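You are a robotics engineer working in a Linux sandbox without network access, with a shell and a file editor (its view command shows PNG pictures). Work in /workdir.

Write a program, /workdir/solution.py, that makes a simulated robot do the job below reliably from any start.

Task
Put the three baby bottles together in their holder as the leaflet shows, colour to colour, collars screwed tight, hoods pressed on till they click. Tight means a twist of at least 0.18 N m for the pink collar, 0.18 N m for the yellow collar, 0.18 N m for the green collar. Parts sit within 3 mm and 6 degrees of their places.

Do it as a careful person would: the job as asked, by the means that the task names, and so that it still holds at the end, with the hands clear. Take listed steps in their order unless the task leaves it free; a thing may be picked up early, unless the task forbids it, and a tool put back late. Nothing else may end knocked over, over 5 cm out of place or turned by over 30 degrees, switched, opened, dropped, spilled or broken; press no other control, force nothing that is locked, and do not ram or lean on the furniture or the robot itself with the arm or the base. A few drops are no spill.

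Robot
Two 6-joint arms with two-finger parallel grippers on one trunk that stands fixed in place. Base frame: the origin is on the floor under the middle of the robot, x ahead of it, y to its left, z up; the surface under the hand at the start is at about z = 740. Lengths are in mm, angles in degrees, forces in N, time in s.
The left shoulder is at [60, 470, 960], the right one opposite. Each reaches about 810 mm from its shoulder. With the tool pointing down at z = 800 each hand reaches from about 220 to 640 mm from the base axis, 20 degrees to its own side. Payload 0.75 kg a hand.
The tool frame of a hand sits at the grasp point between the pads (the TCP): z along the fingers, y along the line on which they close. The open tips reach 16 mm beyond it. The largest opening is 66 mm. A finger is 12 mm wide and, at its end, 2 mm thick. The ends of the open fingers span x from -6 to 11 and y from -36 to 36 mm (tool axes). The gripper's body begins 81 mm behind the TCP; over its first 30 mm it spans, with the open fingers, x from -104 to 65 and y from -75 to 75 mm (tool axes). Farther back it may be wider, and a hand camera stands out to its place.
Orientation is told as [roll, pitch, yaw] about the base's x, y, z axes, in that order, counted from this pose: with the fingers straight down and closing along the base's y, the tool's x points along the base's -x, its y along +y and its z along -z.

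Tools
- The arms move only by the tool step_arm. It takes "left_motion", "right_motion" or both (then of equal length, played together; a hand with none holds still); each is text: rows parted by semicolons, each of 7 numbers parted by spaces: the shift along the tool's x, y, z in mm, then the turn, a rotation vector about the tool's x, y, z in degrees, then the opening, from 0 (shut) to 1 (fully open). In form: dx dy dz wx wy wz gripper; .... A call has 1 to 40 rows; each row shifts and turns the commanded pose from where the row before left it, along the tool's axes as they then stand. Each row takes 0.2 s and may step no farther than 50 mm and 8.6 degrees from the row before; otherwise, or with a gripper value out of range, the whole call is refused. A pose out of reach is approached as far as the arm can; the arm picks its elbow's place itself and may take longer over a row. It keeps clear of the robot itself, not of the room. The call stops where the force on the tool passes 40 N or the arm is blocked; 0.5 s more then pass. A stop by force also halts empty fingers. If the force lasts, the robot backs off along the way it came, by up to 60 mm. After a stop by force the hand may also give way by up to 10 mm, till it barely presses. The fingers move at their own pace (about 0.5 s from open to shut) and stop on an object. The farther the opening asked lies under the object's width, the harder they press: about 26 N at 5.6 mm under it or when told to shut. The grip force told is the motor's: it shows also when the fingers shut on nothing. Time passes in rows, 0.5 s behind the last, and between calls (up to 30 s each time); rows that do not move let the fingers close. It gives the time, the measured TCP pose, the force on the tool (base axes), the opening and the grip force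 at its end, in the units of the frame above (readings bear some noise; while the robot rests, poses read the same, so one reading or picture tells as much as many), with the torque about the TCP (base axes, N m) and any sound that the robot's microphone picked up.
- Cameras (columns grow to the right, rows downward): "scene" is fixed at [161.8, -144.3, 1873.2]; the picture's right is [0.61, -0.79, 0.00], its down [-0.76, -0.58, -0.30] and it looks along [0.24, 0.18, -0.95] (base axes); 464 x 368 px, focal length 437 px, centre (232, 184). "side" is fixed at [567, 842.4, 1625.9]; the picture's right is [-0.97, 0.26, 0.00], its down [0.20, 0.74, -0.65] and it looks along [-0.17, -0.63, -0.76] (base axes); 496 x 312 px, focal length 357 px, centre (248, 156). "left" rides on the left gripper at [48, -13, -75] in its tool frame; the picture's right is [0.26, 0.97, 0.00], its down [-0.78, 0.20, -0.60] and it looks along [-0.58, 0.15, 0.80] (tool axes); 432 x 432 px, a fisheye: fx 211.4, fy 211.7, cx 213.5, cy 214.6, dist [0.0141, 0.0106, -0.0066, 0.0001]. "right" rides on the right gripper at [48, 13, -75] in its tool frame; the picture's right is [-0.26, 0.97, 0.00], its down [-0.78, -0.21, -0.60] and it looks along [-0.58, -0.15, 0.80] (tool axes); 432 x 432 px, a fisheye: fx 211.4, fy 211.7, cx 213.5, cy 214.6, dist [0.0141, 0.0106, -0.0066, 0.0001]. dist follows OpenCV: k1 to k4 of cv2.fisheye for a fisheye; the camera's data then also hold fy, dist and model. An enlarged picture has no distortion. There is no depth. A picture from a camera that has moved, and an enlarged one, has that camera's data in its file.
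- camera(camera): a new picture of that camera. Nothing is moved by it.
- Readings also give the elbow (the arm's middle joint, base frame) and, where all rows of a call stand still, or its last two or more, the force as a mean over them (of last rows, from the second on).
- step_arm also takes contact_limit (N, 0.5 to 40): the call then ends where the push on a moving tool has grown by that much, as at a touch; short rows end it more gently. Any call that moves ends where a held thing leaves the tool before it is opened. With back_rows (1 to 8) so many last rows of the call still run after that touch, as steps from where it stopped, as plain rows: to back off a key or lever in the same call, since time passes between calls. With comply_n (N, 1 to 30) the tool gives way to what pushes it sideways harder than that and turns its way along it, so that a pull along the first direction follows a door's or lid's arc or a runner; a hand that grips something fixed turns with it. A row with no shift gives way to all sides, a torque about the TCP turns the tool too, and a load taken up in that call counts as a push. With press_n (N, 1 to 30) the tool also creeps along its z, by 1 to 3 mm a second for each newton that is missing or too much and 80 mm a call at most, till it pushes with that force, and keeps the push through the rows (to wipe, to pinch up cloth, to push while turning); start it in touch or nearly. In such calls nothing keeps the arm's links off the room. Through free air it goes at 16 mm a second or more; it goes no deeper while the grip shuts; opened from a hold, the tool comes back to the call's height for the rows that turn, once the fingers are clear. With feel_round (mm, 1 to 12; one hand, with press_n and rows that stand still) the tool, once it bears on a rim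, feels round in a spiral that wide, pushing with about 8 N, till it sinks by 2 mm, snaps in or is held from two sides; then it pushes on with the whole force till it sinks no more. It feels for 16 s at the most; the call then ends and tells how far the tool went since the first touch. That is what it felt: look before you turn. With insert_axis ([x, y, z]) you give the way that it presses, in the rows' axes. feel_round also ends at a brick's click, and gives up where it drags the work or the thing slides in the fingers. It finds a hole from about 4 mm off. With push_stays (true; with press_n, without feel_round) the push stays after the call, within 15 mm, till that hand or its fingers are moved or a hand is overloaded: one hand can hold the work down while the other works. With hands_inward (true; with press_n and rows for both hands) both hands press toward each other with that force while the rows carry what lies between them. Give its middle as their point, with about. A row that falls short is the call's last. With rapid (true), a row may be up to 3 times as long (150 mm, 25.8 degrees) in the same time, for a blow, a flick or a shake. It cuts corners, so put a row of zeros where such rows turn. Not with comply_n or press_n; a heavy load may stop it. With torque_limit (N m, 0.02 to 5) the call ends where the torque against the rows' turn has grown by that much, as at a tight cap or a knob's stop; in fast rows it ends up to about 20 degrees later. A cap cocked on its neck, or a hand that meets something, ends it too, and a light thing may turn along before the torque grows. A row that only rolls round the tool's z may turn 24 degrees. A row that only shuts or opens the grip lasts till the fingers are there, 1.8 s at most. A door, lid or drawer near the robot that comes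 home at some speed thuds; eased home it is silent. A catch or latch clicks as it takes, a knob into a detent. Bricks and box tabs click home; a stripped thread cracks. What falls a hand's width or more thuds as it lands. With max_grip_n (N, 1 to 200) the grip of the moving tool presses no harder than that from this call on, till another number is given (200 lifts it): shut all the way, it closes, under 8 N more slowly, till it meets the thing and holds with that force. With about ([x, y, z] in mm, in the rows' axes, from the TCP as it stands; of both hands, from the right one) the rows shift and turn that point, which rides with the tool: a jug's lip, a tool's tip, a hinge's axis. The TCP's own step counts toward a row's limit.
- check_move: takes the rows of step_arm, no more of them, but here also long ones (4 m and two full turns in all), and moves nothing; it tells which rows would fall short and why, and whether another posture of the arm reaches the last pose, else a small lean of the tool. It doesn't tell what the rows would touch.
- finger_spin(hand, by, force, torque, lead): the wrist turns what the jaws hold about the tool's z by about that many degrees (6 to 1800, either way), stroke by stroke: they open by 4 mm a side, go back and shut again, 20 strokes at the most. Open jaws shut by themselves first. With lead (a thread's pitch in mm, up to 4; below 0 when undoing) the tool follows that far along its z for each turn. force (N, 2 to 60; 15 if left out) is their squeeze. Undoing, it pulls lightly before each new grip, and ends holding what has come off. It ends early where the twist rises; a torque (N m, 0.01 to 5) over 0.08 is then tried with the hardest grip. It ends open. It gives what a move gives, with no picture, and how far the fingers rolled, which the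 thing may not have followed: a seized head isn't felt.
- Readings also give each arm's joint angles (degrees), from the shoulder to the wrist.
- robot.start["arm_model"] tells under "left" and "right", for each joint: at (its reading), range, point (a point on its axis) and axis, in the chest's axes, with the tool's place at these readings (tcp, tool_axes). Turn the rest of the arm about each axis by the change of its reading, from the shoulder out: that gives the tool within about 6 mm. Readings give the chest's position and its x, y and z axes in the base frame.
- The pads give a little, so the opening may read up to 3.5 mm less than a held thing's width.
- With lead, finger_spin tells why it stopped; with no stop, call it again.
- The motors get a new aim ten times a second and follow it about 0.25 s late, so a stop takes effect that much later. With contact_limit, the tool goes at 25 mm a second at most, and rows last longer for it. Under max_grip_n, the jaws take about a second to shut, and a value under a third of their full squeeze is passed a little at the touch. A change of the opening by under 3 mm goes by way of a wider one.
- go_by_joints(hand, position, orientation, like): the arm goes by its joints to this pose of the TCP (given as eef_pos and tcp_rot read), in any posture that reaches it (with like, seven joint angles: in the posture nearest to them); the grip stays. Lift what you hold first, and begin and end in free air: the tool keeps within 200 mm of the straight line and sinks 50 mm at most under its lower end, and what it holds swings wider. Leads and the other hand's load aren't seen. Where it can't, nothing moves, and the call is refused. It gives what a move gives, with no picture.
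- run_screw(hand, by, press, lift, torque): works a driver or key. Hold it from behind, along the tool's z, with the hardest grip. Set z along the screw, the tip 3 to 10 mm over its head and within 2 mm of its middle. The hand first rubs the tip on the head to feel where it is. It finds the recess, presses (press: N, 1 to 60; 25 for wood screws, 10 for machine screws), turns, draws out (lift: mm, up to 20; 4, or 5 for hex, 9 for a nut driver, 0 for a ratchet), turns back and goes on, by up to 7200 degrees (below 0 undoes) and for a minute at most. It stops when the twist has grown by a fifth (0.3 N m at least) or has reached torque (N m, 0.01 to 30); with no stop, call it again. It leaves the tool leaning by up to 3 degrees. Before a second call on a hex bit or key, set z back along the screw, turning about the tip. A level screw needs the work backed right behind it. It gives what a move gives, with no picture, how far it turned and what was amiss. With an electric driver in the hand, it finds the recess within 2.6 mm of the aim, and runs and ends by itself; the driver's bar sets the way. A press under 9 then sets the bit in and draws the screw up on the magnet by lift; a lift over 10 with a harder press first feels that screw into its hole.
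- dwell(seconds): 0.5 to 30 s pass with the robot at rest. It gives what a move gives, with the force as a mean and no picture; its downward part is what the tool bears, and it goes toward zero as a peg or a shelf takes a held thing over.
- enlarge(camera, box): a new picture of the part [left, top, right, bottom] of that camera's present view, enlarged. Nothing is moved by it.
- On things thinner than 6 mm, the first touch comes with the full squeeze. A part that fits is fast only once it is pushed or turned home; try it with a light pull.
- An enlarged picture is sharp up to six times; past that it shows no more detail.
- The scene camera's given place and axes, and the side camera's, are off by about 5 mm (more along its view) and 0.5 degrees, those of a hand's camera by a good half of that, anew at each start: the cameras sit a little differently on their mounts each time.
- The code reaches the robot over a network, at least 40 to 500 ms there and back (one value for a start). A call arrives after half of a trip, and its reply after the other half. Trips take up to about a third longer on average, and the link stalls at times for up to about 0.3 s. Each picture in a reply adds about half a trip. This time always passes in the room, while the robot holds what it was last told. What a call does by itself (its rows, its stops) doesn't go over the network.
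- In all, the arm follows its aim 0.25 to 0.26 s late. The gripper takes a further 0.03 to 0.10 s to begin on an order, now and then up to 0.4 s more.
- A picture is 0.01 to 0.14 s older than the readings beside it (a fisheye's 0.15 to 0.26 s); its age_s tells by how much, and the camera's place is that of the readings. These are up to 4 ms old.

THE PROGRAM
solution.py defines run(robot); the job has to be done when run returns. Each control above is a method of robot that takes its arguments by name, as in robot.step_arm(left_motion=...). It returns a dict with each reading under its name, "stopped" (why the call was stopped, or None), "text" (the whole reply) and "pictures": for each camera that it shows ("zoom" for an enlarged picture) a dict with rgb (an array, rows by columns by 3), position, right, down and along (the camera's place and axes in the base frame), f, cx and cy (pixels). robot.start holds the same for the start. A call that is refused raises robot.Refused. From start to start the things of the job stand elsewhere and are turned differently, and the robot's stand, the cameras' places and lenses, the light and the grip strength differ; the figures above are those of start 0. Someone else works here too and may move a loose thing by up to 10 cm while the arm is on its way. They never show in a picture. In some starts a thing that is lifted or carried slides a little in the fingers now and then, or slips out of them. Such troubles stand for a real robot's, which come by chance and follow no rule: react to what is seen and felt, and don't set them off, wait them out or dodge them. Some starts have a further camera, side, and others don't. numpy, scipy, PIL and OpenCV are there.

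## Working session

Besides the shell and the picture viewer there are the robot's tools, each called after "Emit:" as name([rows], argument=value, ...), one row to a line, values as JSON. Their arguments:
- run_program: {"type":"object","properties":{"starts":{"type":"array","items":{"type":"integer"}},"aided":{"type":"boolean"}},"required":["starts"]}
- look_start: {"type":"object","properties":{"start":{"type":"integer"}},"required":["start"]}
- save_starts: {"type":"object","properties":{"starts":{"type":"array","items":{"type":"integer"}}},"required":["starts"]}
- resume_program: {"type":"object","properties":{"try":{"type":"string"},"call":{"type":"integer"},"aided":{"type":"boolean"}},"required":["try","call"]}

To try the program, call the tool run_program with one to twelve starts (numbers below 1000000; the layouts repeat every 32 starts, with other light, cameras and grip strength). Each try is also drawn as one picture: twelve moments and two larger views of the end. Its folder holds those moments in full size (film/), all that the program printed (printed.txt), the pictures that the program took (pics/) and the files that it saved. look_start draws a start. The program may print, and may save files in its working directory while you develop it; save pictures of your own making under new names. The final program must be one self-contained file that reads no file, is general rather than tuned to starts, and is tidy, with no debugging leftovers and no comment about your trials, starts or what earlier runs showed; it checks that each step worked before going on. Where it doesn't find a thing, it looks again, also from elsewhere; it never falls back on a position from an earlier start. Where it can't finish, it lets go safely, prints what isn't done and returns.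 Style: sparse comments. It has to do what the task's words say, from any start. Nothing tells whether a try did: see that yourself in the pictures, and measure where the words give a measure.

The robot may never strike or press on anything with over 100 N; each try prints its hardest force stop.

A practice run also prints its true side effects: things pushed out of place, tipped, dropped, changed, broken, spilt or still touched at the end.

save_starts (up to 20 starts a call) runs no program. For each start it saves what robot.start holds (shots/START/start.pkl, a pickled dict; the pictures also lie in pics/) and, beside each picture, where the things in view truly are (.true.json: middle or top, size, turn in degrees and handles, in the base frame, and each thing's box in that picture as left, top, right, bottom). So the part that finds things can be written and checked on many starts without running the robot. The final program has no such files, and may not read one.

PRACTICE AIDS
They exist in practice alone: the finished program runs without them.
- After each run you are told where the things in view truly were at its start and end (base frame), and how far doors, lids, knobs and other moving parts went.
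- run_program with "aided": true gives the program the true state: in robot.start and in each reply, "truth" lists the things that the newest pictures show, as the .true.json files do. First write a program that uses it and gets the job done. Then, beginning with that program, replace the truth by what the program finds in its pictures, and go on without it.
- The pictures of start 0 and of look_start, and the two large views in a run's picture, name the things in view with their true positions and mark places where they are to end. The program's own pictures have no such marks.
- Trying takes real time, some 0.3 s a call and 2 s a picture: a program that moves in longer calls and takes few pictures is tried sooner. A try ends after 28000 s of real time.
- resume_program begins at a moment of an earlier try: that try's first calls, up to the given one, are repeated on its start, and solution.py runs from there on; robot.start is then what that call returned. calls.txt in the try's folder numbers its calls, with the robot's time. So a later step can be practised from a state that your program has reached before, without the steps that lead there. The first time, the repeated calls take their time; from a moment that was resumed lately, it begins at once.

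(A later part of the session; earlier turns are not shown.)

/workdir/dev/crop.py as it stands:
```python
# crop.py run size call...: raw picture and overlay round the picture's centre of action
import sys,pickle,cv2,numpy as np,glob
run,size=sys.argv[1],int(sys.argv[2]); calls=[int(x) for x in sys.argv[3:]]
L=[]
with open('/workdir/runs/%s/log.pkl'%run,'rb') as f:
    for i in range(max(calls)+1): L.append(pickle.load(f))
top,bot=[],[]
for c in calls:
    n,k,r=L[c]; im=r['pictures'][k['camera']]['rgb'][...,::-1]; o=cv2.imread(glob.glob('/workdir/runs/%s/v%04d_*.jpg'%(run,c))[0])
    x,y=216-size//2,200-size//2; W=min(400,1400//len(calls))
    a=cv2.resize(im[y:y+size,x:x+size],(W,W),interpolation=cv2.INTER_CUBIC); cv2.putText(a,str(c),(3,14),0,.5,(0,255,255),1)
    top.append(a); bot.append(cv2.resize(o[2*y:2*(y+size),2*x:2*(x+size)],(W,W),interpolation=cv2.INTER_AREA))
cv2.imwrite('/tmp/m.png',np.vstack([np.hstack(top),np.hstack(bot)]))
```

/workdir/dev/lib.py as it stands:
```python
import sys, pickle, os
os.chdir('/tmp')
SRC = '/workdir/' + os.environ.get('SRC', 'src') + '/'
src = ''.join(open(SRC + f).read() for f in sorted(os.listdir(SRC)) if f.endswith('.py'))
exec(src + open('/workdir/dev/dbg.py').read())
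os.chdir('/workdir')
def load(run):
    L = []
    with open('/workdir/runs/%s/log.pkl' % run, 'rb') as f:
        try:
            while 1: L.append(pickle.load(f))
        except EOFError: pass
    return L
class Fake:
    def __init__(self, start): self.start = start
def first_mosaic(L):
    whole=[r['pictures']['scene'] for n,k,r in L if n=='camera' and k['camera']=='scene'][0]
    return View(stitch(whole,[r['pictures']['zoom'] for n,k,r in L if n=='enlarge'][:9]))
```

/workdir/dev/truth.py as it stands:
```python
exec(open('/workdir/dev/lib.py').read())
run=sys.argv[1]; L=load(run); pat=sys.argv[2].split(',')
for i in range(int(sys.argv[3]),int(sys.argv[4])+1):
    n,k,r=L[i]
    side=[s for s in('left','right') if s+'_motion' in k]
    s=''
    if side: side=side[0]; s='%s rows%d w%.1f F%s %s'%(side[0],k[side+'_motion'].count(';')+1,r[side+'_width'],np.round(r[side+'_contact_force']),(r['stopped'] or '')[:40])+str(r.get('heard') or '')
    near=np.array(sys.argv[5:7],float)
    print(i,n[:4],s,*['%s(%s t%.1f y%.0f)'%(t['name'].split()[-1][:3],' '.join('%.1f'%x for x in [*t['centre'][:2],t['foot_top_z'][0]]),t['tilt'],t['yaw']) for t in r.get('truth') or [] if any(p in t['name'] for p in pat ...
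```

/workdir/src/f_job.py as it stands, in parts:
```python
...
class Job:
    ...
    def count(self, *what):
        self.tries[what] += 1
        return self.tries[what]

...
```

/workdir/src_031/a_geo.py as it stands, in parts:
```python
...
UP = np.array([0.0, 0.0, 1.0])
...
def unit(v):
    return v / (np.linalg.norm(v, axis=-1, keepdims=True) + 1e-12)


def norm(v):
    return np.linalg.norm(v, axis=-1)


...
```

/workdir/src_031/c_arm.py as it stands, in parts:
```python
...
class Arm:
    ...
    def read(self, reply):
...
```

```bash
cd /workdir; export OMP_NUM_THREADS=1; python dev/crop.py 032_start114 200 164 170 172 178; python dev/truth.py 032_start114 teat,tube,bottle 164 182 594 137 30 | cut -c1-220
```

```text
164 came  hol(591.0 138.0 740.0 t0.0 y-83) bot(592.0 137.0 752.0 t0.0 y59) tub(592.0 137.0 800.0 t0.0 y-14)
165 step l rows2 w45.4 F[-3.  7.  2.]  hol(591.0 138.0 740.0 t0.0 y-83) bot(592.0 137.0 752.0 t0.0 y59) tub(592.0 137.0 800.0 t0.0 y-14)
166 step l rows1 w45.4 F[ 1. -0. -3.]  hol(591.0 138.0 740.0 t0.0 y-83) bot(592.0 137.0 752.0 t0.0 y59) tub(592.0 137.0 800.0 t0.0 y-14)
167 step l rows1 w25.3 F[ 1. -2.  1.]  hol(591.0 138.0 740.0 t0.0 y-83) bot(592.0 137.0 752.0 t0.0 y59) tub(592.0 137.0 800.0 t0.0 y-14)
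168 step l rows3 w25.3 F[ 1. -1. -5.]  hol(591.0 138.0 740.0 t0.0 y-83) bot(592.0 137.0 752.0 t0.0 y59) tub(592.0 137.0 800.0 t0.0 y-14)
169 step l rows26 w25.3 F[ 1. -1.  2.]  hol(591.0 138.0 740.0 t0.0 y-83) bot(592.0 137.0 752.0 t0.0 y59) tub(592.0 137.0 800.0 t0.0 y-14) tea(593.0 139.0 879.0 t0.0 y132)
170 came  hol(591.0 138.0 740.0 t0.0 y-83) bot(592.0 137.0 752.0 t0.0 y59) tub(592.0 137.0 800.0 t0.0 y-14) tea(593.0 139.0 879.0 t0.0 y132)
171 step l rows2 w25.3 F[-1.  1.  2.]  hol(591.0 138.0 740.0 t0.0 y-83) bot(592.0 137.0 752.0 t0.0 y59) tub(592.0 137.0 800.0 t0.0 y-14) tea(593.0 137.0 871.0 t0.0 y132)
172 came  hol(591.0 138.0 740.0 t0.0 y-83) bot(592.0 137.0 752.0 t0.0 y59) tub(592.0 137.0 800.0 t0.0 y-14) tea(593.0 137.0 871.0 t0.0 y132)
173 step l rows4 w25.3 F[ 4. -3.  6.]  hol(591.0 138.0 740.0 t0.0 y-83) bot(592.0 137.0 752.0 t0.0 y59) tub(593.0 137.0 800.0 t0.0 y-14) tea(593.0 137.0 864.0 t1.0 y132)
174 step l rows7 w25.3 F[-0.  1.  8.]  hol(591.0 138.0 740.0 t0.0 y-83) bot(592.0 137.0 752.0 t0.0 y60) tub(593.0 137.0 800.0 t0.0 y-14) tea(593.0 137.0 864.0 t1.0 y132)
175 step l rows4 w25.3 F[-5.  3. -2.]  hol(591.0 138.0 740.0 t0.0 y-83) bot(593.0 137.0 752.0 t1.0 y60) tub(592.0 137.0 800.0 t6.0 y-13) tea(596.0 135.0 868.0 t1.0 y132)
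176 step l rows1 w45.3 F[ 5. -3.  0.]  hol(591.0 138.0 740.0 t0.0 y-83) bot(592.0 137.0 752.0 t0.0 y60) tub(592.0 137.0 800.0 t0.0 y-12) tea(600.0 134.0 862.0 t11.0 y132)
177 step l rows7 w45.3 F[ 1. -1. -3.]  hol(591.0 138.0 740.0 t0.0 y-83) bot(592.0 137.0 752.0 t0.0 y60) tub(592.0 137.0 800.0 t0.0 y-12) tea(600.0 134.0 862.0 t11.0 y132)
178 came  hol(591.0 138.0 740.0 t0.0 y-83) bot(592.0 137.0 752.0 t0.0 y60) tub(592.0 137.0 800.0 t0.0 y-12) tea(600.0 134.0 862.0 t11.0 y132)
179 step l rows4 w45.3 F[10. -7.  0.]  hol(591.0 138.0 740.0 t0.0 y-83) bot(592.0 137.0 752.0 t0.0 y60) tub(592.0 137.0 800.0 t0.0 y-12) tea(600.0 134.0 862.0 t11.0 y132)
180 came  hol(591.0 138.0 740.0 t0.0 y-83) bot(592.0 137.0 752.0 t0.0 y60) tub(592.0 137.0 800.0 t0.0 y-12) tea(600.0 134.0 862.0 t11.0 y132)
181 step l rows14 w45.3 F[-7.  8. -2.]  hol(591.0 138.0 740.0 t0.0 y-83) bot(592.0 137.0 752.0 t0.0 y60) tub(592.0 137.0 800.0 t0.0 y-12) tea(600.0 134.0 862.0 t11.0 y132)
182 came  hol(591.0 138.0 740.0 t0.0 y-83) bot(592.0 137.0 752.0 t0.0 y60) tub(592.0 137.0 800.0 t0.0 y-12) tea(600.0 134.0 862.0 t11.0 y132)
```

View /tmp/m.png

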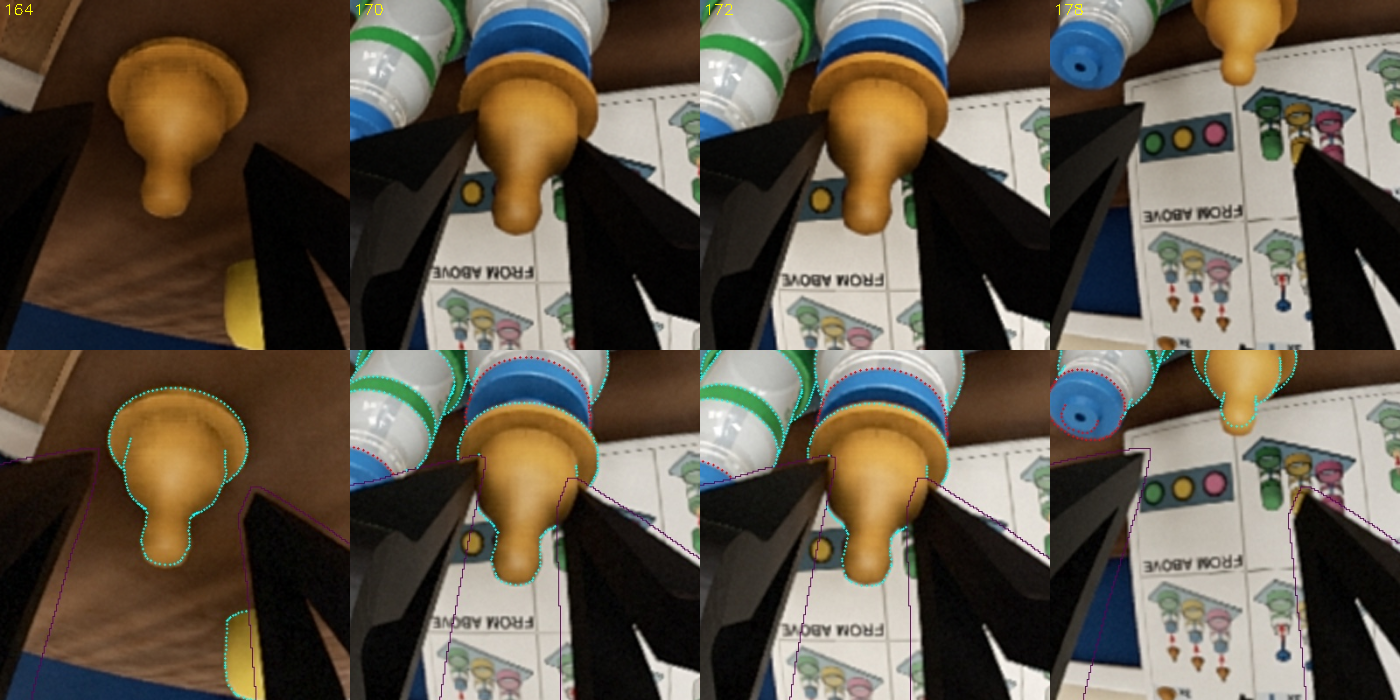

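```bash
cd /workdir; cat dev/lib.py; cat > dev/ease.py <<'EOF'
exec(open('/workdir/dev/lib.py').read())
import re,glob
kindw=sys.argv[1]
rows=[]
for pat in sys.argv[2:]:
  for d in sorted(glob.glob('/workdir/runs/%s*'%pat)):
    run=os.path.basename(d)
    if not os.path.exists(d+'/log.pkl'): continue
    T=open(d+'/trace.txt').read().splitlines()
    L=load(run); cur=None; last=None; ev=[]
    for l in T:
        m=re.match(r'\[(\d+)\] PUT (?:\w+ )?(bottle|vent|teat|collar|hood) \[\s*([-\d.]+)\s+([-\d.]+)\s+([-\d.]+)\s*\] tilt (\S+)',l)
        if m:
            if last: ev.append(last)
            cur=(m[2],float(m[3]),float(m[4]),float(m[5]),int(m[6])); last=None
        m=re.match(r'\[(\d+)\] down',l)
        if m and cur: last=(cur,int(m[1]))
    if last: ev.append(last)
    for cur,c in ev:
        if cur[0]!=kindw or c+2>=len(L): continue
        n,k,r=L[c]; side=[s for s in('left','right') if s+'_motion' in k]
        if not side: continue
        side=side[0]
        if side+'_motion' not in L[c+2][1] or L[c+2][1][side+'_motion'].count(';'): continue
        P=[np.array(L[c+i][2][side+'_eef_pos']) for i in range(3)]
        sh=np.array([60,470*(1 if side=='left' else -1),960]); out=unit((P[0]-sh)*[1,1,0]); reach=norm((P[0]-sh)[:2])
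        e=P[1]-P[0]; g=P[2]-P[1]
        rows.append((reach,cur[4],cur[3],e@out,e@np.cross(UP,out),e[2],g@out,g[2],run,c))
rows.sort()
A=np.array([r[:8] for r in rows])
for lo,hi in((0,450),(450,550),(550,600),(600,640),(640,800)):
    s=A[(A[:,0]>=lo)&(A[:,0]<hi)]
    if len(s): print(lo,hi,len(s),'ease out/side/up mean',s[:,3:6].mean(0).round(1),'sd',s[:,3:6].std(0).round(1),'open out/up',s[:,6:].mean(0).round(1),s[:,6:].std(0).round(1))
for r in rows:
    if np.hypot(r[3],r[4])>2 or r[5]>2.5: print('%.0f tilt %d z%.0f ease %.1f %.1f %.1f open %.1f %.1f %s %d'%r)
EOF
export OMP_NUM_THREADS=1; time python dev/ease.py teat 028 029 032
```

```text
import sys, pickle, os
os.chdir('/tmp')
SRC = '/workdir/' + os.environ.get('SRC', 'src') + '/'
src = ''.join(open(SRC + f).read() for f in sorted(os.listdir(SRC)) if f.endswith('.py'))
exec(src + open('/workdir/dev/dbg.py').read())
os.chdir('/workdir')
def load(run):
    L = []
    with open('/workdir/runs/%s/log.pkl' % run, 'rb') as f:
        try:
            while 1: L.append(pickle.load(f))
        except EOFError: pass
    return L
class Fake:
    def __init__(self, start): self.start = start
def first_mosaic(L):
    whole=[r['pictures']['scene'] for n,k,r in L if n=='camera' and k['camera']=='scene'][0]
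    return View(stitch(whole,[r['pictures']['zoom'] for n,k,r in L if n=='enlarge'][:9]))
0 450 9 ease out/side/up mean [0.1 0.1 0. ] sd [0.2 0.3 0.2] open out/up [0.3 0.1] [0.5 0. ]
450 550 65 ease out/side/up mean [0.4 0.  0.2] sd [0.5 0.3 0.4] open out/up [ 0.1 -0.2] [0.8 0.9]
550 600 42 ease out/side/up mean [ 0.5 -0.   0.4] sd [0.8 0.3 0.9] open out/up [ 0.4 -0. ] [0.6 1.1]
600 640 32 ease out/side/up mean [ 0.8 -0.   0.5] sd [0.7 0.3 1. ] open out/up [ 0.1 -0.2] [0.6 1.4]
640 800 14 ease out/side/up mean [0.7 0.2 0.7] sd [0.6 0.3 1. ] open out/up [-0.2 -0.2] [0.7 1. ]
567 tilt 6 z864 ease 3.2 0.2 4.2 open 0.2 0.4 029_start78 275
579 tilt 12 z864 ease 2.2 -0.3 2.3 open 1.3 1.8 032_start82 208
580 tilt 12 z864 ease 2.0 0.2 2.2 open 0.8 0.4 032_start18 232
608 tilt 12 z740 ease 2.3 -0.5 3.0 open 0.4 0.6 029_start76 158
618 tilt 18 z864 ease 1.6 -0.8 3.3 open 0.7 0.5 029_start103 280
631 tilt 24 z864 ease 2.7 0.1 4.2 open 0.5 0.9 032_start114 174
645 tilt 24 z864 ease 2.1 0.6 3.1 open 0.8 0.5 032_start113 222
688 tilt 30 z864 ease 0.8 -0.0 3.0 open -0.9 -2.3 032_start50 277
real	0m8.048s
user	0m2.303s
sys	0m2.020s
```

```bash
cd /workdir; for r in 50 22 54; do echo == $r; grep -n -B7 -A1 "TROUBLE" runs/032_start$r/trace.txt | grep -v "seen" | cut -c1-200; done
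```

```text
== 50
183-[219] confirm 0.70 0.64 [ 0.3 -0.5 -0.3] 0
184-[219] settled 0 [0.6 0.2 0.4] 0.2
185-[220] grip 25.2 [ 0.6  1.1 -0.5] tea(286 -119 741 y151 t0)
186-[221] PUT teat [603.9  48.9 864. ] tilt 30 way 324 cost 3.7
187-[223] held 0.83 0.89 [-1.4  0.9  1. ] [-0.7 -0.3 -0. ] [-0.5  0.3  0.8] [-0.8 -1.3  0. ]
189:[223] TROUBLE the teat has turned in the fingers
191-[235] PUT teat [604.2  48.7 864. ] tilt 30 way 324 cost 3.8
192-[238] held 0.89 0.89 [-0.1  0.1 -0. ] [ 0.1  0.3 -0. ] [0. 0. 0.] [-0.  0.  0.]
194:[238] TROUBLE the teat has turned in the fingers
== 22
366-[492] confirm 0.89 0.87 [-0.1 -0.1  0.2] 0
367-[495] settled 3 [0.6 0.2 0.3] 0.0
368-[496] collar grip 52.8 [-1.1  0.2 -2.1] tub(567 27 800 y57 t1) bot(568 26 752 y-48 t1) tea(567 27 864 y17 t1) col(568 27 847 y-56 t1)
369-[498] twist 4 turned 30 F [-2.8 -3.3 15.1] T [ 31. -19.   7.] [-1.9 -1.7 -0.3] None
370-[500] STROKE green collar [565.8  29.2 845.7] right tilt 36 way -300 span 30
372-[502] confirm 0.89 0.89 [-0.1 -0.2  0.2] 0
373:[505] TROUBLE the right hand is blocked
374-[507] STROKE green collar [567.   29.  845.7] left tilt 36 way 0 span 30
== 54
242-[301] settled 1 [ 0.2 -0.7 -1.2] 0.2
243-[302] down [ 2.4 -1.2 18.4] [ 5.2 -6.4 -1.6] 
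244-[305] held 0.77 0.77 [ 0.2 -0.2 -0.3] [-0. -0.  0.] [0. 0. 0.] [-0.  0. -0.]
246-[306] settled 1 [ 0.  -0.3  0.2] 0.1
247-[307] down [-0.9 -0.5 13.9] [11.  -9.2  0.1] 
248:[308] TROUBLE the green collar would not go down
--
466-[620] down [ 1.2 -1.2 14.3] [-0.9  0.6  4.9] 
467-[623] held 0.73 0.73 [-0.1  0.1  0.2] [-0.2 -0.2 -0. ] [0. 0. 0.] [-0.  0. -0.]
469-[623] settled 0 [-0.3  0.4 -1.8] 0.6
470-[625] down [2.9 0.3 8.8] [-8.5  6.   9.2] 
471-[628] held 0.60 0.77 [ 0.9 -0.6  1.5] [-1.1 -1.8 -0. ] [ 0.7 -0.8  0.1] [-7.1 -8.1 -0.1]
473:[628] TROUBLE the yellow collar has turned in the fingers
```

```bash
cd /workdir; for r in 18 82 49 81; do echo == $r; grep -n -B7 -A1 "TROUBLE" runs/032_start$r/trace.txt | grep -v "seen" | cut -c1-200; done
```

```text
== 18
91-[96] down [ 1.5  0.5 -0.2] [-1.2  0.1  9.1] 
93-[100] inspect vent 0.77 [ 0.7  0.1 -0.2] 0.9 0.80 bot(581 224 752 y71 t0) tub(581 225 800 y18 t0)
94-[100] TAKE vent [483.4 290.9 740.7] 0 left tilt 18 way 336 cost 0.6
96-[102] missed vent [483.6 291.  740.6] 0
97-[102] confirm 0.00 0.00 [ 0.8 -1.4  0.9] 0
98:[102] TROUBLE the vent isn't where it was
== 82
== 49
106-[116] down [-0.7 -0.5 -1.1] [ 4.2 -3.4 10.4] 
108-[120] inspect vent 0.73 [ 0.1 -0.4 -0.5] 1.4 0.76 hol(468 120 740 y-162 t0) tub(467 119 800 y172 t0) bot(468 119 752 y-14 t0)
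109-[120] TAKE vent [480.4 420.1 743.6] 0 left tilt 30 way 96 cost 12.9
111-[122] missed vent [480.4 420.1 743.6] 0
112-[122] confirm 0.22 0.11 [-2.1  1.6 -3. ] 0
113:[122] TROUBLE the vent isn't where it was
== 81
106-[114] down [-1.1  1.3 -0.3] [-0.7  1.2  9.8] 
108-[118] inspect vent 0.78 [-0.1  0.1 -0.2] 1.3 0.80 bot(385 92 752 y-20 t0) tub(384 93 800 y57 t0)
109-[118] TAKE vent [481.9 413.8 744.1] 0 left tilt 30 way 96 cost 13.3
111-[120] missed vent [481.9 413.8 744.1] 0
112-[120] confirm 0.23 0.14 [-3.4  4.8 -4.1] 0
113:[120] TROUBLE the vent isn't where it was
115-[133] found vent [482.9 414.9 740. ] 0
118-[133] TAKE vent [482.9 414.9 740. ] 0 left tilt 30 way 96 cost 17.5
120-[135] missed vent [482.9 414.9 740. ] 1
121-[135] confirm 0.19 0.25 [-3.7  4.4  0.1] 0
122:[135] TROUBLE the vent isn't where it was
```

```bash
cd /workdir; sed -n 109,140p runs/032_start49/trace.txt | cut -c1-220; echo; sed -n 109,150p runs/032_start81/trace.txt | cut -c1-220; echo; grep -n -E "vent" runs/032_start17/trace.txt | head -30| cut -c1-220;  grep -n -E "vent" runs/032_start113/trace.txt | head -30| cut -c1-220
```

```text
[120] TAKE vent [480.4 420.1 743.6] 0 left tilt 30 way 96 cost 12.9
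[122] seen 0.26 True  v:21
[122] missed vent [480.4 420.1 743.6] 0
[122] confirm 0.22 0.11 [-2.1  1.6 -3. ] 0
[122] TROUBLE the vent isn't where it was
[135] seen 0.5 True pr:90 yr:89 gr:80  b:70  b:77  b:89  v:78  v:82  t:71  t:72  t:64 pc:74 yc:82 gc:72 ph:100 yh:93 gh:100
[135] found vent [488.6 408.2 742.3] 15
[135] seen 0.5 True pr:90 yr:89 gr:80  b:70  b:78  b:89  v:78  v:82  v:73  t:71  t:73  t:64 pc:74 yc:82 gc:72 ph:100 yh:94 gh:100
[135] seen 0.5 True pr:90 yr:90 gr:81  b:71  b:78  b:89  v:78  v:82  v:73  t:71  t:72  t:64 pc:73 yc:82 gc:72 ph:100 yh:95 gh:100
[137] seen 0.21 True pr:97  v:74
[139] seen 0.24 True  v:58
[139] examined vent 0.64 [482.6 414.  780.4] 15 118 tub(491 408 742 y37 t14)
[139] TAKE vent [486.8 406.2 747.6] 15 left tilt 24 way 108 cost 5.3
[141] seen 0.24 True  v:54
[141] confirm 0.55 0.52 [ 1.1 -0.6  0.1] 16
[144] seen 0.22 True  v:51
[144] confirm 0.51 0.47 [-0.4  1.2 -0.9] 15
[144] settled 0 [ 0.3  0.2 -1. ] 0.9
[145] grip 37.6 [0.4 0.9 0.5] tub(491 408 742 y38 t14)
[146] PUT vent [379.   97.3 800. ] tilt 24 way 312 cost 1.0
[149] held 0.75 0.75 [1.2 0.3 0.6] [-0.3 -1.   0. ] [0. 0. 0.] [-0.  0. -0.]
[149] seen 0.16 True pr:91 yr:87 gr:90  b:68  b:61  b:88  v:79  v:79  t:89  t:88 pc:74 yc:68 gc:69 ph:100
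[151] held 0.73 0.73 [-0.8  0.7  0.2] [0.6 0.7 0. ] [0. 0. 0.] [-0.  0.  0.]
[151] seen 0.16 True pr:91 yr:95 gr:90  b:64  b:64  b:89  v:100  v:96  t:89  t:87 pc:90 gc:100 ph:100 gh:96
[151] settled 0 [ 1.1 -0.3 -0.5] 0.9
[154] down [-0.4  0.4  1.1] [-0.8  0.6  7.6] 
[158] seen 0.15 True pr:90 yr:89 gr:93  b:67  b:65  b:91  v:95  v:89  v:76  t:92  t:85 yc:86 gc:72 ph:100 gh:100
[158] inspect vent 0.77 [-0.7  0.9  0.6] 2.9 0.77 tub(384 92 800 y-119 t0) bot(384 92 752 y-24 t0)
[158] TAKE teat [317.6 -68.4 740.3] 0 left tilt 18 way 300 cost 0.6
[160] seen 0.15 True  t:92  t:75 pc:70 gc:71 yh:83 gh:80
[160] confirm 0.76 0.58 [ 0.4 -0.4 -0.8] 0
[164] seen 0.15 True yh:92  t:81 pc:67 gc:82

[118] TAKE vent [481.9 413.8 744.1] 0 left tilt 30 way 96 cost 13.3
[120] seen 0.27 True  v:23
[120] missed vent [481.9 413.8 744.1] 0
[120] confirm 0.23 0.14 [-3.4  4.8 -4.1] 0
[120] TROUBLE the vent isn't where it was
[133] seen 0.5 True pr:90 yr:89 gr:94  b:69  b:75  b:76  v:79  v:82  t:71  t:69  t:69 pc:84 yc:85 gc:74 ph:100 yh:100 gh:100
[133] found vent [482.9 414.9 740. ] 0
[133] seen 0.5 True pr:90 yr:89 gr:95  b:69  b:76  b:76  v:74  v:79  v:82  t:70  t:69  t:69 pc:84 yc:85 gc:73 ph:100 yh:99 gh:100
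[133] seen 0.5 True pr:90 yr:89 gr:95  b:69  b:76  b:76  v:74  v:79  v:82  t:70  t:69  t:69 pc:84 yc:85 gc:74 ph:100 yh:99 gh:100
[133] TAKE vent [482.9 414.9 740. ] 0 left tilt 30 way 96 cost 17.5
[135] seen 0.27 True  v:18
[135] missed vent [482.9 414.9 740. ] 1
[135] confirm 0.19 0.25 [-3.7  4.4  0.1] 0
[135] TROUBLE the vent isn't where it was
[148] seen 0.5 True pr:90 yr:89 gr:94  b:70  b:76  b:76  v:79  v:84  t:68  t:70  t:69 pc:84 yc:85 gc:73 ph:100 yh:99 gh:100
[150] seen 0.25 True pr:74 yr:100  t:73  t:67  t:69 pc:74 yc:74 gc:71 ph:90 yh:100 gh:100
[152] seen 0.25 True pr:78 yr:83 gr:80  b:77  b:87  b:63  v:77  t:66 gc:71 gh:97
[154] seen 0.24 True pr:77  b:54  t:83  t:74  t:75 pc:68 yc:74 gc:69 ph:95 yh:94 gh:100
[157] seen 0.22 True pr:86 yr:89 gr:95  b:83  b:89  b:64  v:94  v:74  t:89 ph:100 gh:94
[159] seen 0.23 True pr:82 yr:70 gr:80  b:78  b:84  b:53  v:76  v:73  t:92  t:87  t:77 pc:58 gc:75 yh:82 gh:100
[161] seen 0.23 True pr:87 yr:92 gr:64  b:84  b:94  b:73  v:90  v:92  t:72  t:65 pc:79 gc:76 ph:88 yh:84 gh:90
[163] seen 0.22 True pr:95
[163] seen 0.5 True pr:89 yr:90 gr:95  b:69  b:76  b:76  v:79  v:84  t:68  t:70  t:69 pc:84 yc:85 gc:74 ph:100 yh:99 gh:100
[174] seen 0.5 True pr:89 yr:91 gr:96  b:71  b:77  b:77  v:79  v:84  t:71  t:69  t:69 pc:85 yc:85 gc:75 ph:100 yh:98 gh:100
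[176] seen 0.24 True pr:83 yr:92 gr:69  b:77  b:81  t:81  t:68  t:60 pc:70 yc:69 gc:69 ph:94 yh:100 gh:93
[178] seen 0.24 True pr:84 yr:89 gr:81  b:77  b:80  b:68  v:79  v:69  t:67 gc:73 gh:100
[180] seen 0.23 True pr:69 yr:68  b:68  t:80  t:74  t:66 pc:69 yc:65 gc:72 ph:100 yh:98 gh:100
[183] seen 0.21 True pr:92 yr:93 gr:100  b:79  b:93  b:60  v:100  v:73  t:87 ph:87
[183] found vent [487.8 401.  745.1] 76
[183] seen 0.21 True pr:92 yr:93 gr:99  b:79  b:92  b:60  v:63  v:100  v:73  t:85 ph:87
[185] seen 0.21 True pr:71 yr:81 gr:93  b:78  b:77  b:55  v:79  v:74  t:90  t:90  t:86 gc:75 ph:100 yh:76 gh:100
[187] seen 0.21 True pr:79 yr:90  b:80  b:77  v:1  v:89  t:73  t:44 gc:83 ph:88 gh:100
[187] missed vent [489.1 402.8 742.6] 2
[189] seen 0.21 True 
[189] seen 0.5 True pr:89 yr:90 gr:97  b:72  b:76  b:77  v:79  v:84  t:71  t:69  t:70 pc:85 yc:85 gc:75 ph:100 yh:98 gh:100
[200] seen 0.5 True pr:88 yr:90 gr:96  b:71  b:77  b:77  v:79  v:84  t:68  t:69  t:69 pc:84 yc:85 gc:75 ph:100 yh:99 gh:100
[202] seen 0.22 True  t:80  t:66 pc:74 yc:78 gc:75 yh:96 gh:100
[204] seen 0.21 True pr:74 yr:88 gr:76  b:90  b:91  b:75  v:81  t:89  t:72  t:69 gc:70 gh:99
[204] found vent [531.7 577.2 744.4] 75
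[204] seen 0.21 True pr:74 yr:88 gr:76  b:90  b:91  b:75  v:50  v:81  t:88  t:69  t:69 gc:70 gh:99
[206] seen 0.21 True  t:82  t:82  t:85 pc:68 yc:72 ph:85 yh:95 gh:99
[206] seen 0.5 True pr:89 yr:90 gr:96  b:72  b:77  b:77  v:0  v:79  v:84  t:69  t:69  t:69 pc:84 yc:85 gc:75 ph:100 yh:99 gh:100

13:[13] found vent [588.6 424.4 740. ] 0
14:[13] found vent [345.4 436.6 740. ] 0
17:[13] found vent [495.1 404.5 742.1] 16
34:[36] examined vent 0.63 [490.4 407.8 780.2] 16 123 tub(491 408 742 y37 t14)
83:[91] TAKE vent [344.9 434.1 741.1] 0 left tilt 0 way 348 cost 0.0
90:[98] PUT vent [382.8  92.9 800. ] tilt 0 way 312 cost 0.0
98:[110] inspect vent 0.71 [ 0.2  0.2 -0.4] 1.1 0.74 tub(384 94 800 y160 t0) bot(384 93 752 y-21 t0)
99:[110] TAKE vent [587.6 424.6 740.4] 0 left tilt 6 way 348 cost 0.1
106:[117] PUT vent [465.8 120.  800. ] tilt 6 way 312 cost 0.2
114:[128] inspect vent 0.67 [ 0.7  0.4 -0.1] 0.8 0.67 hol(468 120 740 y-162 t0) bot(468 119 752 y-25 t0) tub(468 120 800 y83 t0)
115:[128] TAKE vent [494.8 400.  748.3] 16 left tilt 18 way 108 cost 1.4
122:[135] PUT vent [549.6 147.9 800. ] tilt 18 way 324 cost 0.8
130:[146] inspect vent 0.76 [-1.9  0.2  0.4] 4.6 0.71 bot(552 147 752 y-37 t0) tub(551 148 800 y-106 t0)
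132:[148] inspect vent 0.76 [-1.7  0.1  0.3] 4.3 0.74 bot(552 147 752 y-37 t0) tub(551 148 800 y-106 t0)
11:[13] found vent [589.3 431.3 740. ] 0
12:[13] found vent [346.2 438.9 740. ] 0
14:[13] found vent [497.5 409.6 742.6] 14
31:[32] examined vent 0.78 [488.9 412.7 780.5] 15 120 tub(491 408 742 y37 t14)
80:[86] TAKE vent [343.6 437.1 740.9] 0 left tilt 6 way 348 cost 0.1
87:[95] PUT vent [467.7 125.  800. ] tilt 6 way 324 cost 0.2
95:[107] inspect vent 0.80 [-0.1 -0.1 -0. ] 0.2 0.81 hol(468 120 740 y-162 t0) tub(468 119 800 y172 t0) bot(469 119 752 y-17 t0)
96:[107] TAKE vent [586.6 430.2 740.5] 0 left tilt 0 way 12 cost 0.0
103:[114] PUT vent [384.9  96.7 800. ] tilt 0 way 312 cost 0.0
111:[125] inspect vent 0.81 [-0.1 -0.2  0.1] 0.6 0.80 bot(386 91 752 y-21 t0) tub(385 91 800 y57 t0)
112:[125] TAKE vent [493.6 405.9 748.1] 15 left tilt 41 way 108 cost 11.4
119:[132] PUT vent [549.3 152.5 800. ] tilt 41 way 312 cost 3.6
127:[145] inspect vent 0.79 [-0.3 -0.   0.2] 2.5 0.77 bot(551 147 752 y-21 t0) tub(551 147 800 y-118 t0)
```

```bash
cd /workdir; grep -n -E "yellow collar|down|TROUBLE" runs/032_start17/trace.txt | cut -c1-200 | sed -n 10,110p
```

```text
173:[200] down [ 1.3 -0.7  0.1] [-2.6  2.2  8.4] 
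189:[220] down [-0.9 -0.8 -0.5] [ 5.1  8.3 11.4] 
202:[237] down [-0.5 -1.2 -0.5] [1.1 2.2 8. ] 
216:[258] down [-0.6  1.5 -1.1] [ 2.6 -1.7 10.2] 
256:[307] TAKE yellow collar [ 323.8 -348.6  739.8] 0 right tilt 0 way 24 cost 0.0
263:[316] PUT yellow collar [290.   5. 740.] tilt 0 way 84 cost 0.0
266:[321] down [-0.5 -1.4  0.5] [1.3 3.  8.9] 
267:[324] TAKE yellow collar [289.7   3.9 740. ] 0 left tilt 6 way 288 cost 0.1
274:[335] PUT yellow collar [466.2 119.7 851. ] tilt 6 way 312 cost 0.2
280:[341] down [ 3.3 -0.3  7.9] [-0.3  2.2 11.9] 
283:[344] TROUBLE the yellow collar has turned in the fingers
285:[356] PUT yellow collar [466.3 120.7 851. ] tilt 0 way 324 cost 0.5
290:[362] TROUBLE the yellow collar has turned in the fingers
292:[374] PUT yellow collar [290.  30. 740.] tilt -25 way 228 cost 3.0
296:[379] down [ 1.4 -2.  12.3] [-2.3  6.4  2. ] 
298:[382] down [ 0.7 -1.7 16.9] [-0.9  0.4  2.3] 
299:[385] down [-0.2 -2.4 12.3] [-0.4  0.5  0.9] 
300:[388] down [ 0.5 -1.7 11.8] [-2.4  6.4  2.1] 
302:[391] down [ 0.8  0.3 15.6] [ 0.1 -0.6  2.8] 
304:[394] down [ 0.  -1.3 17.4] [-1.2  5.1  2.8] 
306:[397] down [-0.7  0.1 16.4] [-0.2  2.3  2. ] 
308:[400] down [-1.3  0.1 17.9] [-1.7  0.   1.6] 
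309:[401] TROUBLE the yellow collar would not go down
311:[415] PUT yellow collar [290.  30. 740.] tilt -25 way 228 cost 3.0
315:[420] down [ 0.5 -1.3 12. ] [-2.9  7.3  2. ] 
316:[423] down [ 1.1 -2.2 13.9] [-0.4  4.1  1.8] 
317:[426] down [-0.1  0.3 14.4] [-3.2  7.3  2.7] 
319:[429] down [ 1.  -2.7 14.3] [-1.7  2.7  2.5] 
320:[432] down [ 0.5 -0.  11. ] [-2.2  5.4  3. ] 
322:[435] down [ 0.3 -1.  14.3] [-4.   9.1  1.6] 
324:[438] down [ 0.2 -0.6 14.2] [-0.5  1.   2.1] 
326:[441] down [ 0.1  0.5 17.1] [ 0.1 -0.7  3.2] 
327:[442] TROUBLE the yellow collar would not go down
329:[456] PUT yellow collar [290.  30. 740.] tilt -25 way 228 cost 3.0
334:[461] down [ 2.1  1.1 14.4] [ 0.1 -0.2  1.5] 
336:[464] down [ 2.   1.  15.1] [-0.6 -0.1  2.2] 
338:[467] down [ 0.3  0.9 17.5] [-0.1  0.2  2.6] 
339:[470] down [-0.2  1.8 14. ] [-2.5  6.3  2.5] 
340:[473] down [ 0.5  1.2 10.5] [-1.6  3.7  3.2] 
342:[476] down [-1.3  0.6 16.5] [-1.7  4.2  1.7] 
344:[479] down [ 0.7  2.4 12.2] [-2.   6.1  2.3] 
346:[482] down [-1.4  3.7 15.9] [-2.3  8.2  2.7] 
347:[483] TROUBLE the yellow collar would not go down
349:[497] PUT yellow collar [290.  30. 740.] tilt -25 way 228 cost 3.0
355:[502] down [-0.7  0.7 14.2] [-1.6  1.4  2.3] 
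356:[505] down [-1.3 -0.2 12.6] [-0.7  2.5  2.2] 
357:[508] down [-1.2 -1.  14.6] [ 0.7 -0.6  2.5] 
358:[511] down [-0.9 -2.4 12.2] [-2.1  2.3  2.2] 
359:[514] down [ 1.   0.2 11. ] [-0.8  0.2  4.4] 
361:[517] down [-0.1 -0.6 10.7] [-2.8  8.5  3.5] 
362:[520] down [ 2.2 -2.2 11.1] [-3.6  7.3  6.1] 
363:[523] down [ 1.7 -1.8 10.9] [-2.4  8.5  4.7] 
364:[524] TROUBLE the yellow collar would not go down
366:[538] PUT yellow collar [290.  30. 740.] tilt -25 way 228 cost 3.0
370:[543] down [ 1.  -0.3 10.6] [ 0.7 -0.6  4.2] 
371:[546] down [ 1.4 -1.3 10.3] [-4.8 13.5  9.4] 
372:[549] down [ 1.  -0.4 10.3] [-3.8 12.4  7.2] 
373:[552] down [ 1.6 -2.1 10.4] [-1.5  4.7  8.9] 
374:[555] down [ 1.6 -0.  10.2] [-5.2 11.5 14.2] 
375:[558] down [ 1.7  0.4 10.3] [-3.1  9.1  4.1] 
376:[561] down [ 2.4 -0.7 10.3] [-4.2 12.1  9.3] 
378:[564] down [ 0.2  2.3 10.4] [-3.3  7.1  3.6] 
379:[565] TROUBLE the yellow collar would not go down
381:[579] PUT yellow collar [290.  30. 740.] tilt -25 way 228 cost 3.0
385:[584] down [ 3.1  0.6 10.5] [-4.  11.8  8.1] 
387:[587] down [ 0.7  0.6 10.8] [ 0.9 -0.8  1.4] 
389:[590] down [-0.1  1.  13.6] [ 0.  -0.4  2.4] 
391:[593] down [ 0.5 -0.9 11.9] [ 0.4 -0.4  3. ] 
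392:[596] down [ 1.1 -1.2 10.2] [-2.3  5.4  5.8] 
393:[599] down [ 0.9  0.5 10.5] [ 1.9 -2.8  4.5] 
394:[602] down [ 0.6 -0.4 10.4] [ 0.1 -2.3  6.9] 
395:[605] down [ 0.2  1.8 10.5] [-3.2  9.2  5. ] 
396:[606] TROUBLE the yellow collar would not go down
398:[620] PUT yellow collar [290.  30. 740.] tilt -25 way 228 cost 3.0
401:[625] down [ 2.3 -0.1  5.5] [-0.6  2.5 10.1] 
416:[642] TAKE yellow collar [291.4  25.5 739.1] 0 left tilt 6 way 348 cost 0.2
423:[650] PUT yellow collar [466.4 120.9 851. ] tilt 6 way 312 cost 0.2
429:[655] down [ 1.5 -0.1 14.2] [0.  0.4 4.8] 
433:[661] down [-0.2  1.2 -1. ] [ 1.  -0.9  9.4] 
435:[665] inspect yellow collar 0.56 [-0.9  0.3  0.5] 4.5 0.60 hol(468 120 740 y-161 t0) bot(468 121 752 y-27 t0) tub(468 122 800 y81 t0) tea(467 122 864 y124 t0) col(468 121 851 y146 t0)
436:[665] STROKE yellow collar [465.3 121.6 851.1] left tilt 0 way -252 span 290
444:[676] STROKE yellow collar [465.  121.8 848.4] left tilt 0 way -276 span 245.99373516017033
450:[685] STROKE yellow collar [465.8 119.9 845.6] left tilt 6 way -6 span 70
466:[700] inspect yellow collar 0.57 [-0.5  0.2  0.5] 4.8 0.62 hol(468 120 740 y-161 t0) bot(467 120 752 y-32 t0) tub(468 120 800 y78 t0) tea(467 120 864 y120 t0) col(467 120 845 y-46 t0)
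480:[715] down [ 0.8 -0.6 -0.6] [ 1.  -1.1 11.6] 
523:[767] down [-0.3 -1.4  0.2] [2.  3.7 9.1] 
538:[786] down [ 0.5  0.2 -2.1] [ 2.3 -1.6 19.5] snap
555:[806] down [ 0.8 -4.2 -2.9] [ 4.8  7.8 20.9] snap
568:[828] down [0.1 2.4 1. ] [2.4 1.5 6. ] 
583:[848] down [-1.8  1.  -1.6] [ 2.  -0.5 18.4] snap
```

```bash
cd /workdir; export OMP_NUM_THREADS=1; cat > /tmp/a.py <<'EOF'
exec(open('/workdir/dev/lib.py').read())
L=load('032_start17')
for i in list(range(374,383))+[543,546,549,625]:
    n,k,r=L[i]
    print(i,n,r['left_eef_pos'],r['left_tcp_rot'],r['left_joint angles'],r['left_contact_force'],r['stopped'])
print(L[379][2]['text'][:900])
EOF
python /tmp/a.py; python dev/truth.py 032_start17 collar 338 345 466 120 30 | cut -c1-200;  python dev/truth.py 032_start17 collar 374 382 290 30 60 | cut -c1-200; sed -n 274,297p runs/032_start17/trace.txt | cut -c1-200
```

```text
338 step l rows7 w52.3 F[ 1. -0.  2.]  col(470.0 120.0 871.0 t0.0 y-87)
339 came  col(470.0 120.0 871.0 t0.0 y-87)
340 step l rows5 w52.3 F[ 2. -1.  6.]  col(469.0 120.0 862.0 t4.0 y-88)
341 step l rows6 w51.5 F[-0.  2. 12.]  col(470.0 120.0 854.0 t13.0 y-92)
342 step l rows4 w51.5 F[ 2. -1. -1.]  col(471.0 120.0 854.0 t13.0 y-92)
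343 step l rows2 w51.5 F[ 2. -2. -4.]  col(469.0 121.0 864.0 t12.0 y-92)
344 came  col(469.0 121.0 864.0 t12.0 y-92)
345 step l rows9 w51.5 F[ 2. -2. -4.]  col(467.0 122.0 924.0 t12.0 y-91)
374 enla 
375 step l rows40 w51.5 F[-4.  7. -0.] 
376 step l rows19 w51.5 F[-0. -1.  2.]  col(295.0 29.0 748.0 t18.0 y-177)
377 came  col(295.0 29.0 748.0 t17.0 y-177)
378 step l rows3 w51.5 F[-3.  8.  1.]  col(293.0 27.0 741.0 t17.0 y-177)
379 step l rows6 w51.5 F[-2.  6.  2.]  col(293.0 27.0 741.0 t17.0 y-177)
380 step l rows4 w51.5 F[ 0. -1. -4.]  col(293.0 26.0 746.0 t17.0 y-177)
381 step l rows2 w51.5 F[ 0. -1.  1.]  col(293.0 26.0 747.0 t17.0 y-177)
382 step l rows7 w51.5 F[-1.  0.  2.]  col(293.0 27.0 745.0 t17.0 y-177)
[335] PUT yellow collar [466.2 119.7 851. ] tilt 6 way 312 cost 0.2
[337] held 0.53 0.53 [ 0.4 -0.4 -0.3] [-0.2  0.2 -0. ] [0. 0. 0.] [-0.  0. -0.]
[337] seen 0.13 True pr:90 yr:91 gr:54  b:84  b:60  b:87  v:16  v:37  t:71  t:82 pc:88 gc:73 ph:91 gh:91
[339] held 0.56 0.64 [0.3 0.1 0.1] [-0.  -0.2 -0. ] [ 0.3 -0.1 -0.6] [ 0.  -0.2  0. ]
[339] seen 0.13 True pr:92 yr:93 gr:53  b:85  b:79  b:90  v:57  t:84  t:52 pc:80 gc:82 ph:82 gh:100
[339] settled 0 [-1.3  0.4 -0.1] 0.5
[341] down [ 3.3 -0.3  7.9] [-0.3  2.2 11.9] 
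[344] held 0.41 0.55 [ 0.8 -0.5  1.8] [-0.6 -0.4 -0. ] [ 0.1 -1.   0.6] [-8.2 -6.9  0. ]
[344] seen 0.13 True pr:87 yr:90 gr:54  b:82  b:82  b:89  v:57  t:81  t:35 pc:92 gc:77 ph:91 gh:100
[344] TROUBLE the yellow collar has turned in the fingers
[356] seen 0.5 True pr:97 yr:88 gr:70  b:84  b:72  b:78  v:7  v:8  t:78  t:70  t:75 pc:85 gc:75 ph:99 yh:98 gh:100
[356] PUT yellow collar [466.3 120.7 851. ] tilt 0 way 324 cost 0.5
[359] held 0.57 0.57 [ 0.3 -0.1 -0.7] [-1.  -1.2  0. ] [0. 0. 0.] [-0.  0. -0.]
[359] seen 0.13 True pr:67 yr:93 gr:49  b:80  b:90  b:64  v:0  v:6  t:72  t:41 pc:49 gc:72 ph:82
[362] held 0.52 0.56 [ 0.3 -0.5 -0.5] [-0.3  0.3 -0. ] [ 1.5 -0.5  2.9] [ -6.6 -15.2   0.1]
[362] seen 0.13 True pr:62 yr:96 gr:57  b:80  b:88  b:37  v:35  t:72  t:24 pc:90 gc:80 ph:81
[362] TROUBLE the yellow collar has turned in the fingers
[374] seen 0.5 True pr:100 yr:88 gr:70  b:85  b:73  b:79  v:7  v:8  t:78  t:70  t:77 pc:85 gc:77 ph:100 yh:97 gh:100
[374] PUT yellow collar [290.  30. 740.] tilt -25 way 228 cost 3.0
[376]   >> step_arm left hand out of reach, approached as far as the arm can: row 17 (row 17: the arm would meet the robot's body; short by 3.0 mm and 0.0 degrees)
[377] held 0.61 0.65 [0.5 0.1 0.7] [-0.5 -0.8 -0. ] [ 0.3 -0.  -0.2] [ 0.2 -1.5  0. ]
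[377] seen 0.14 True gr:40  b:100 gc:80
[379] down [ 1.4 -2.  12.3] [-2.3  6.4  2. ] 
[382]   >> step_arm left hand out of reach, approached as far as the arm can: row 3 (row 3: the arm would meet the robot's body; short by 3.0 mm and 0.0 degrees)Traceback (most recent call last):
  File "/tmp/a.py", line 5, in <module>
    print(i,n,r['left_eef_pos'],r['left_tcp_rot'],r['left_joint angles'],r['left_contact_force'],r['stopped'])
              ~^^^^^^^^^^^^^^^^
KeyError: 'left_eef_pos'
```

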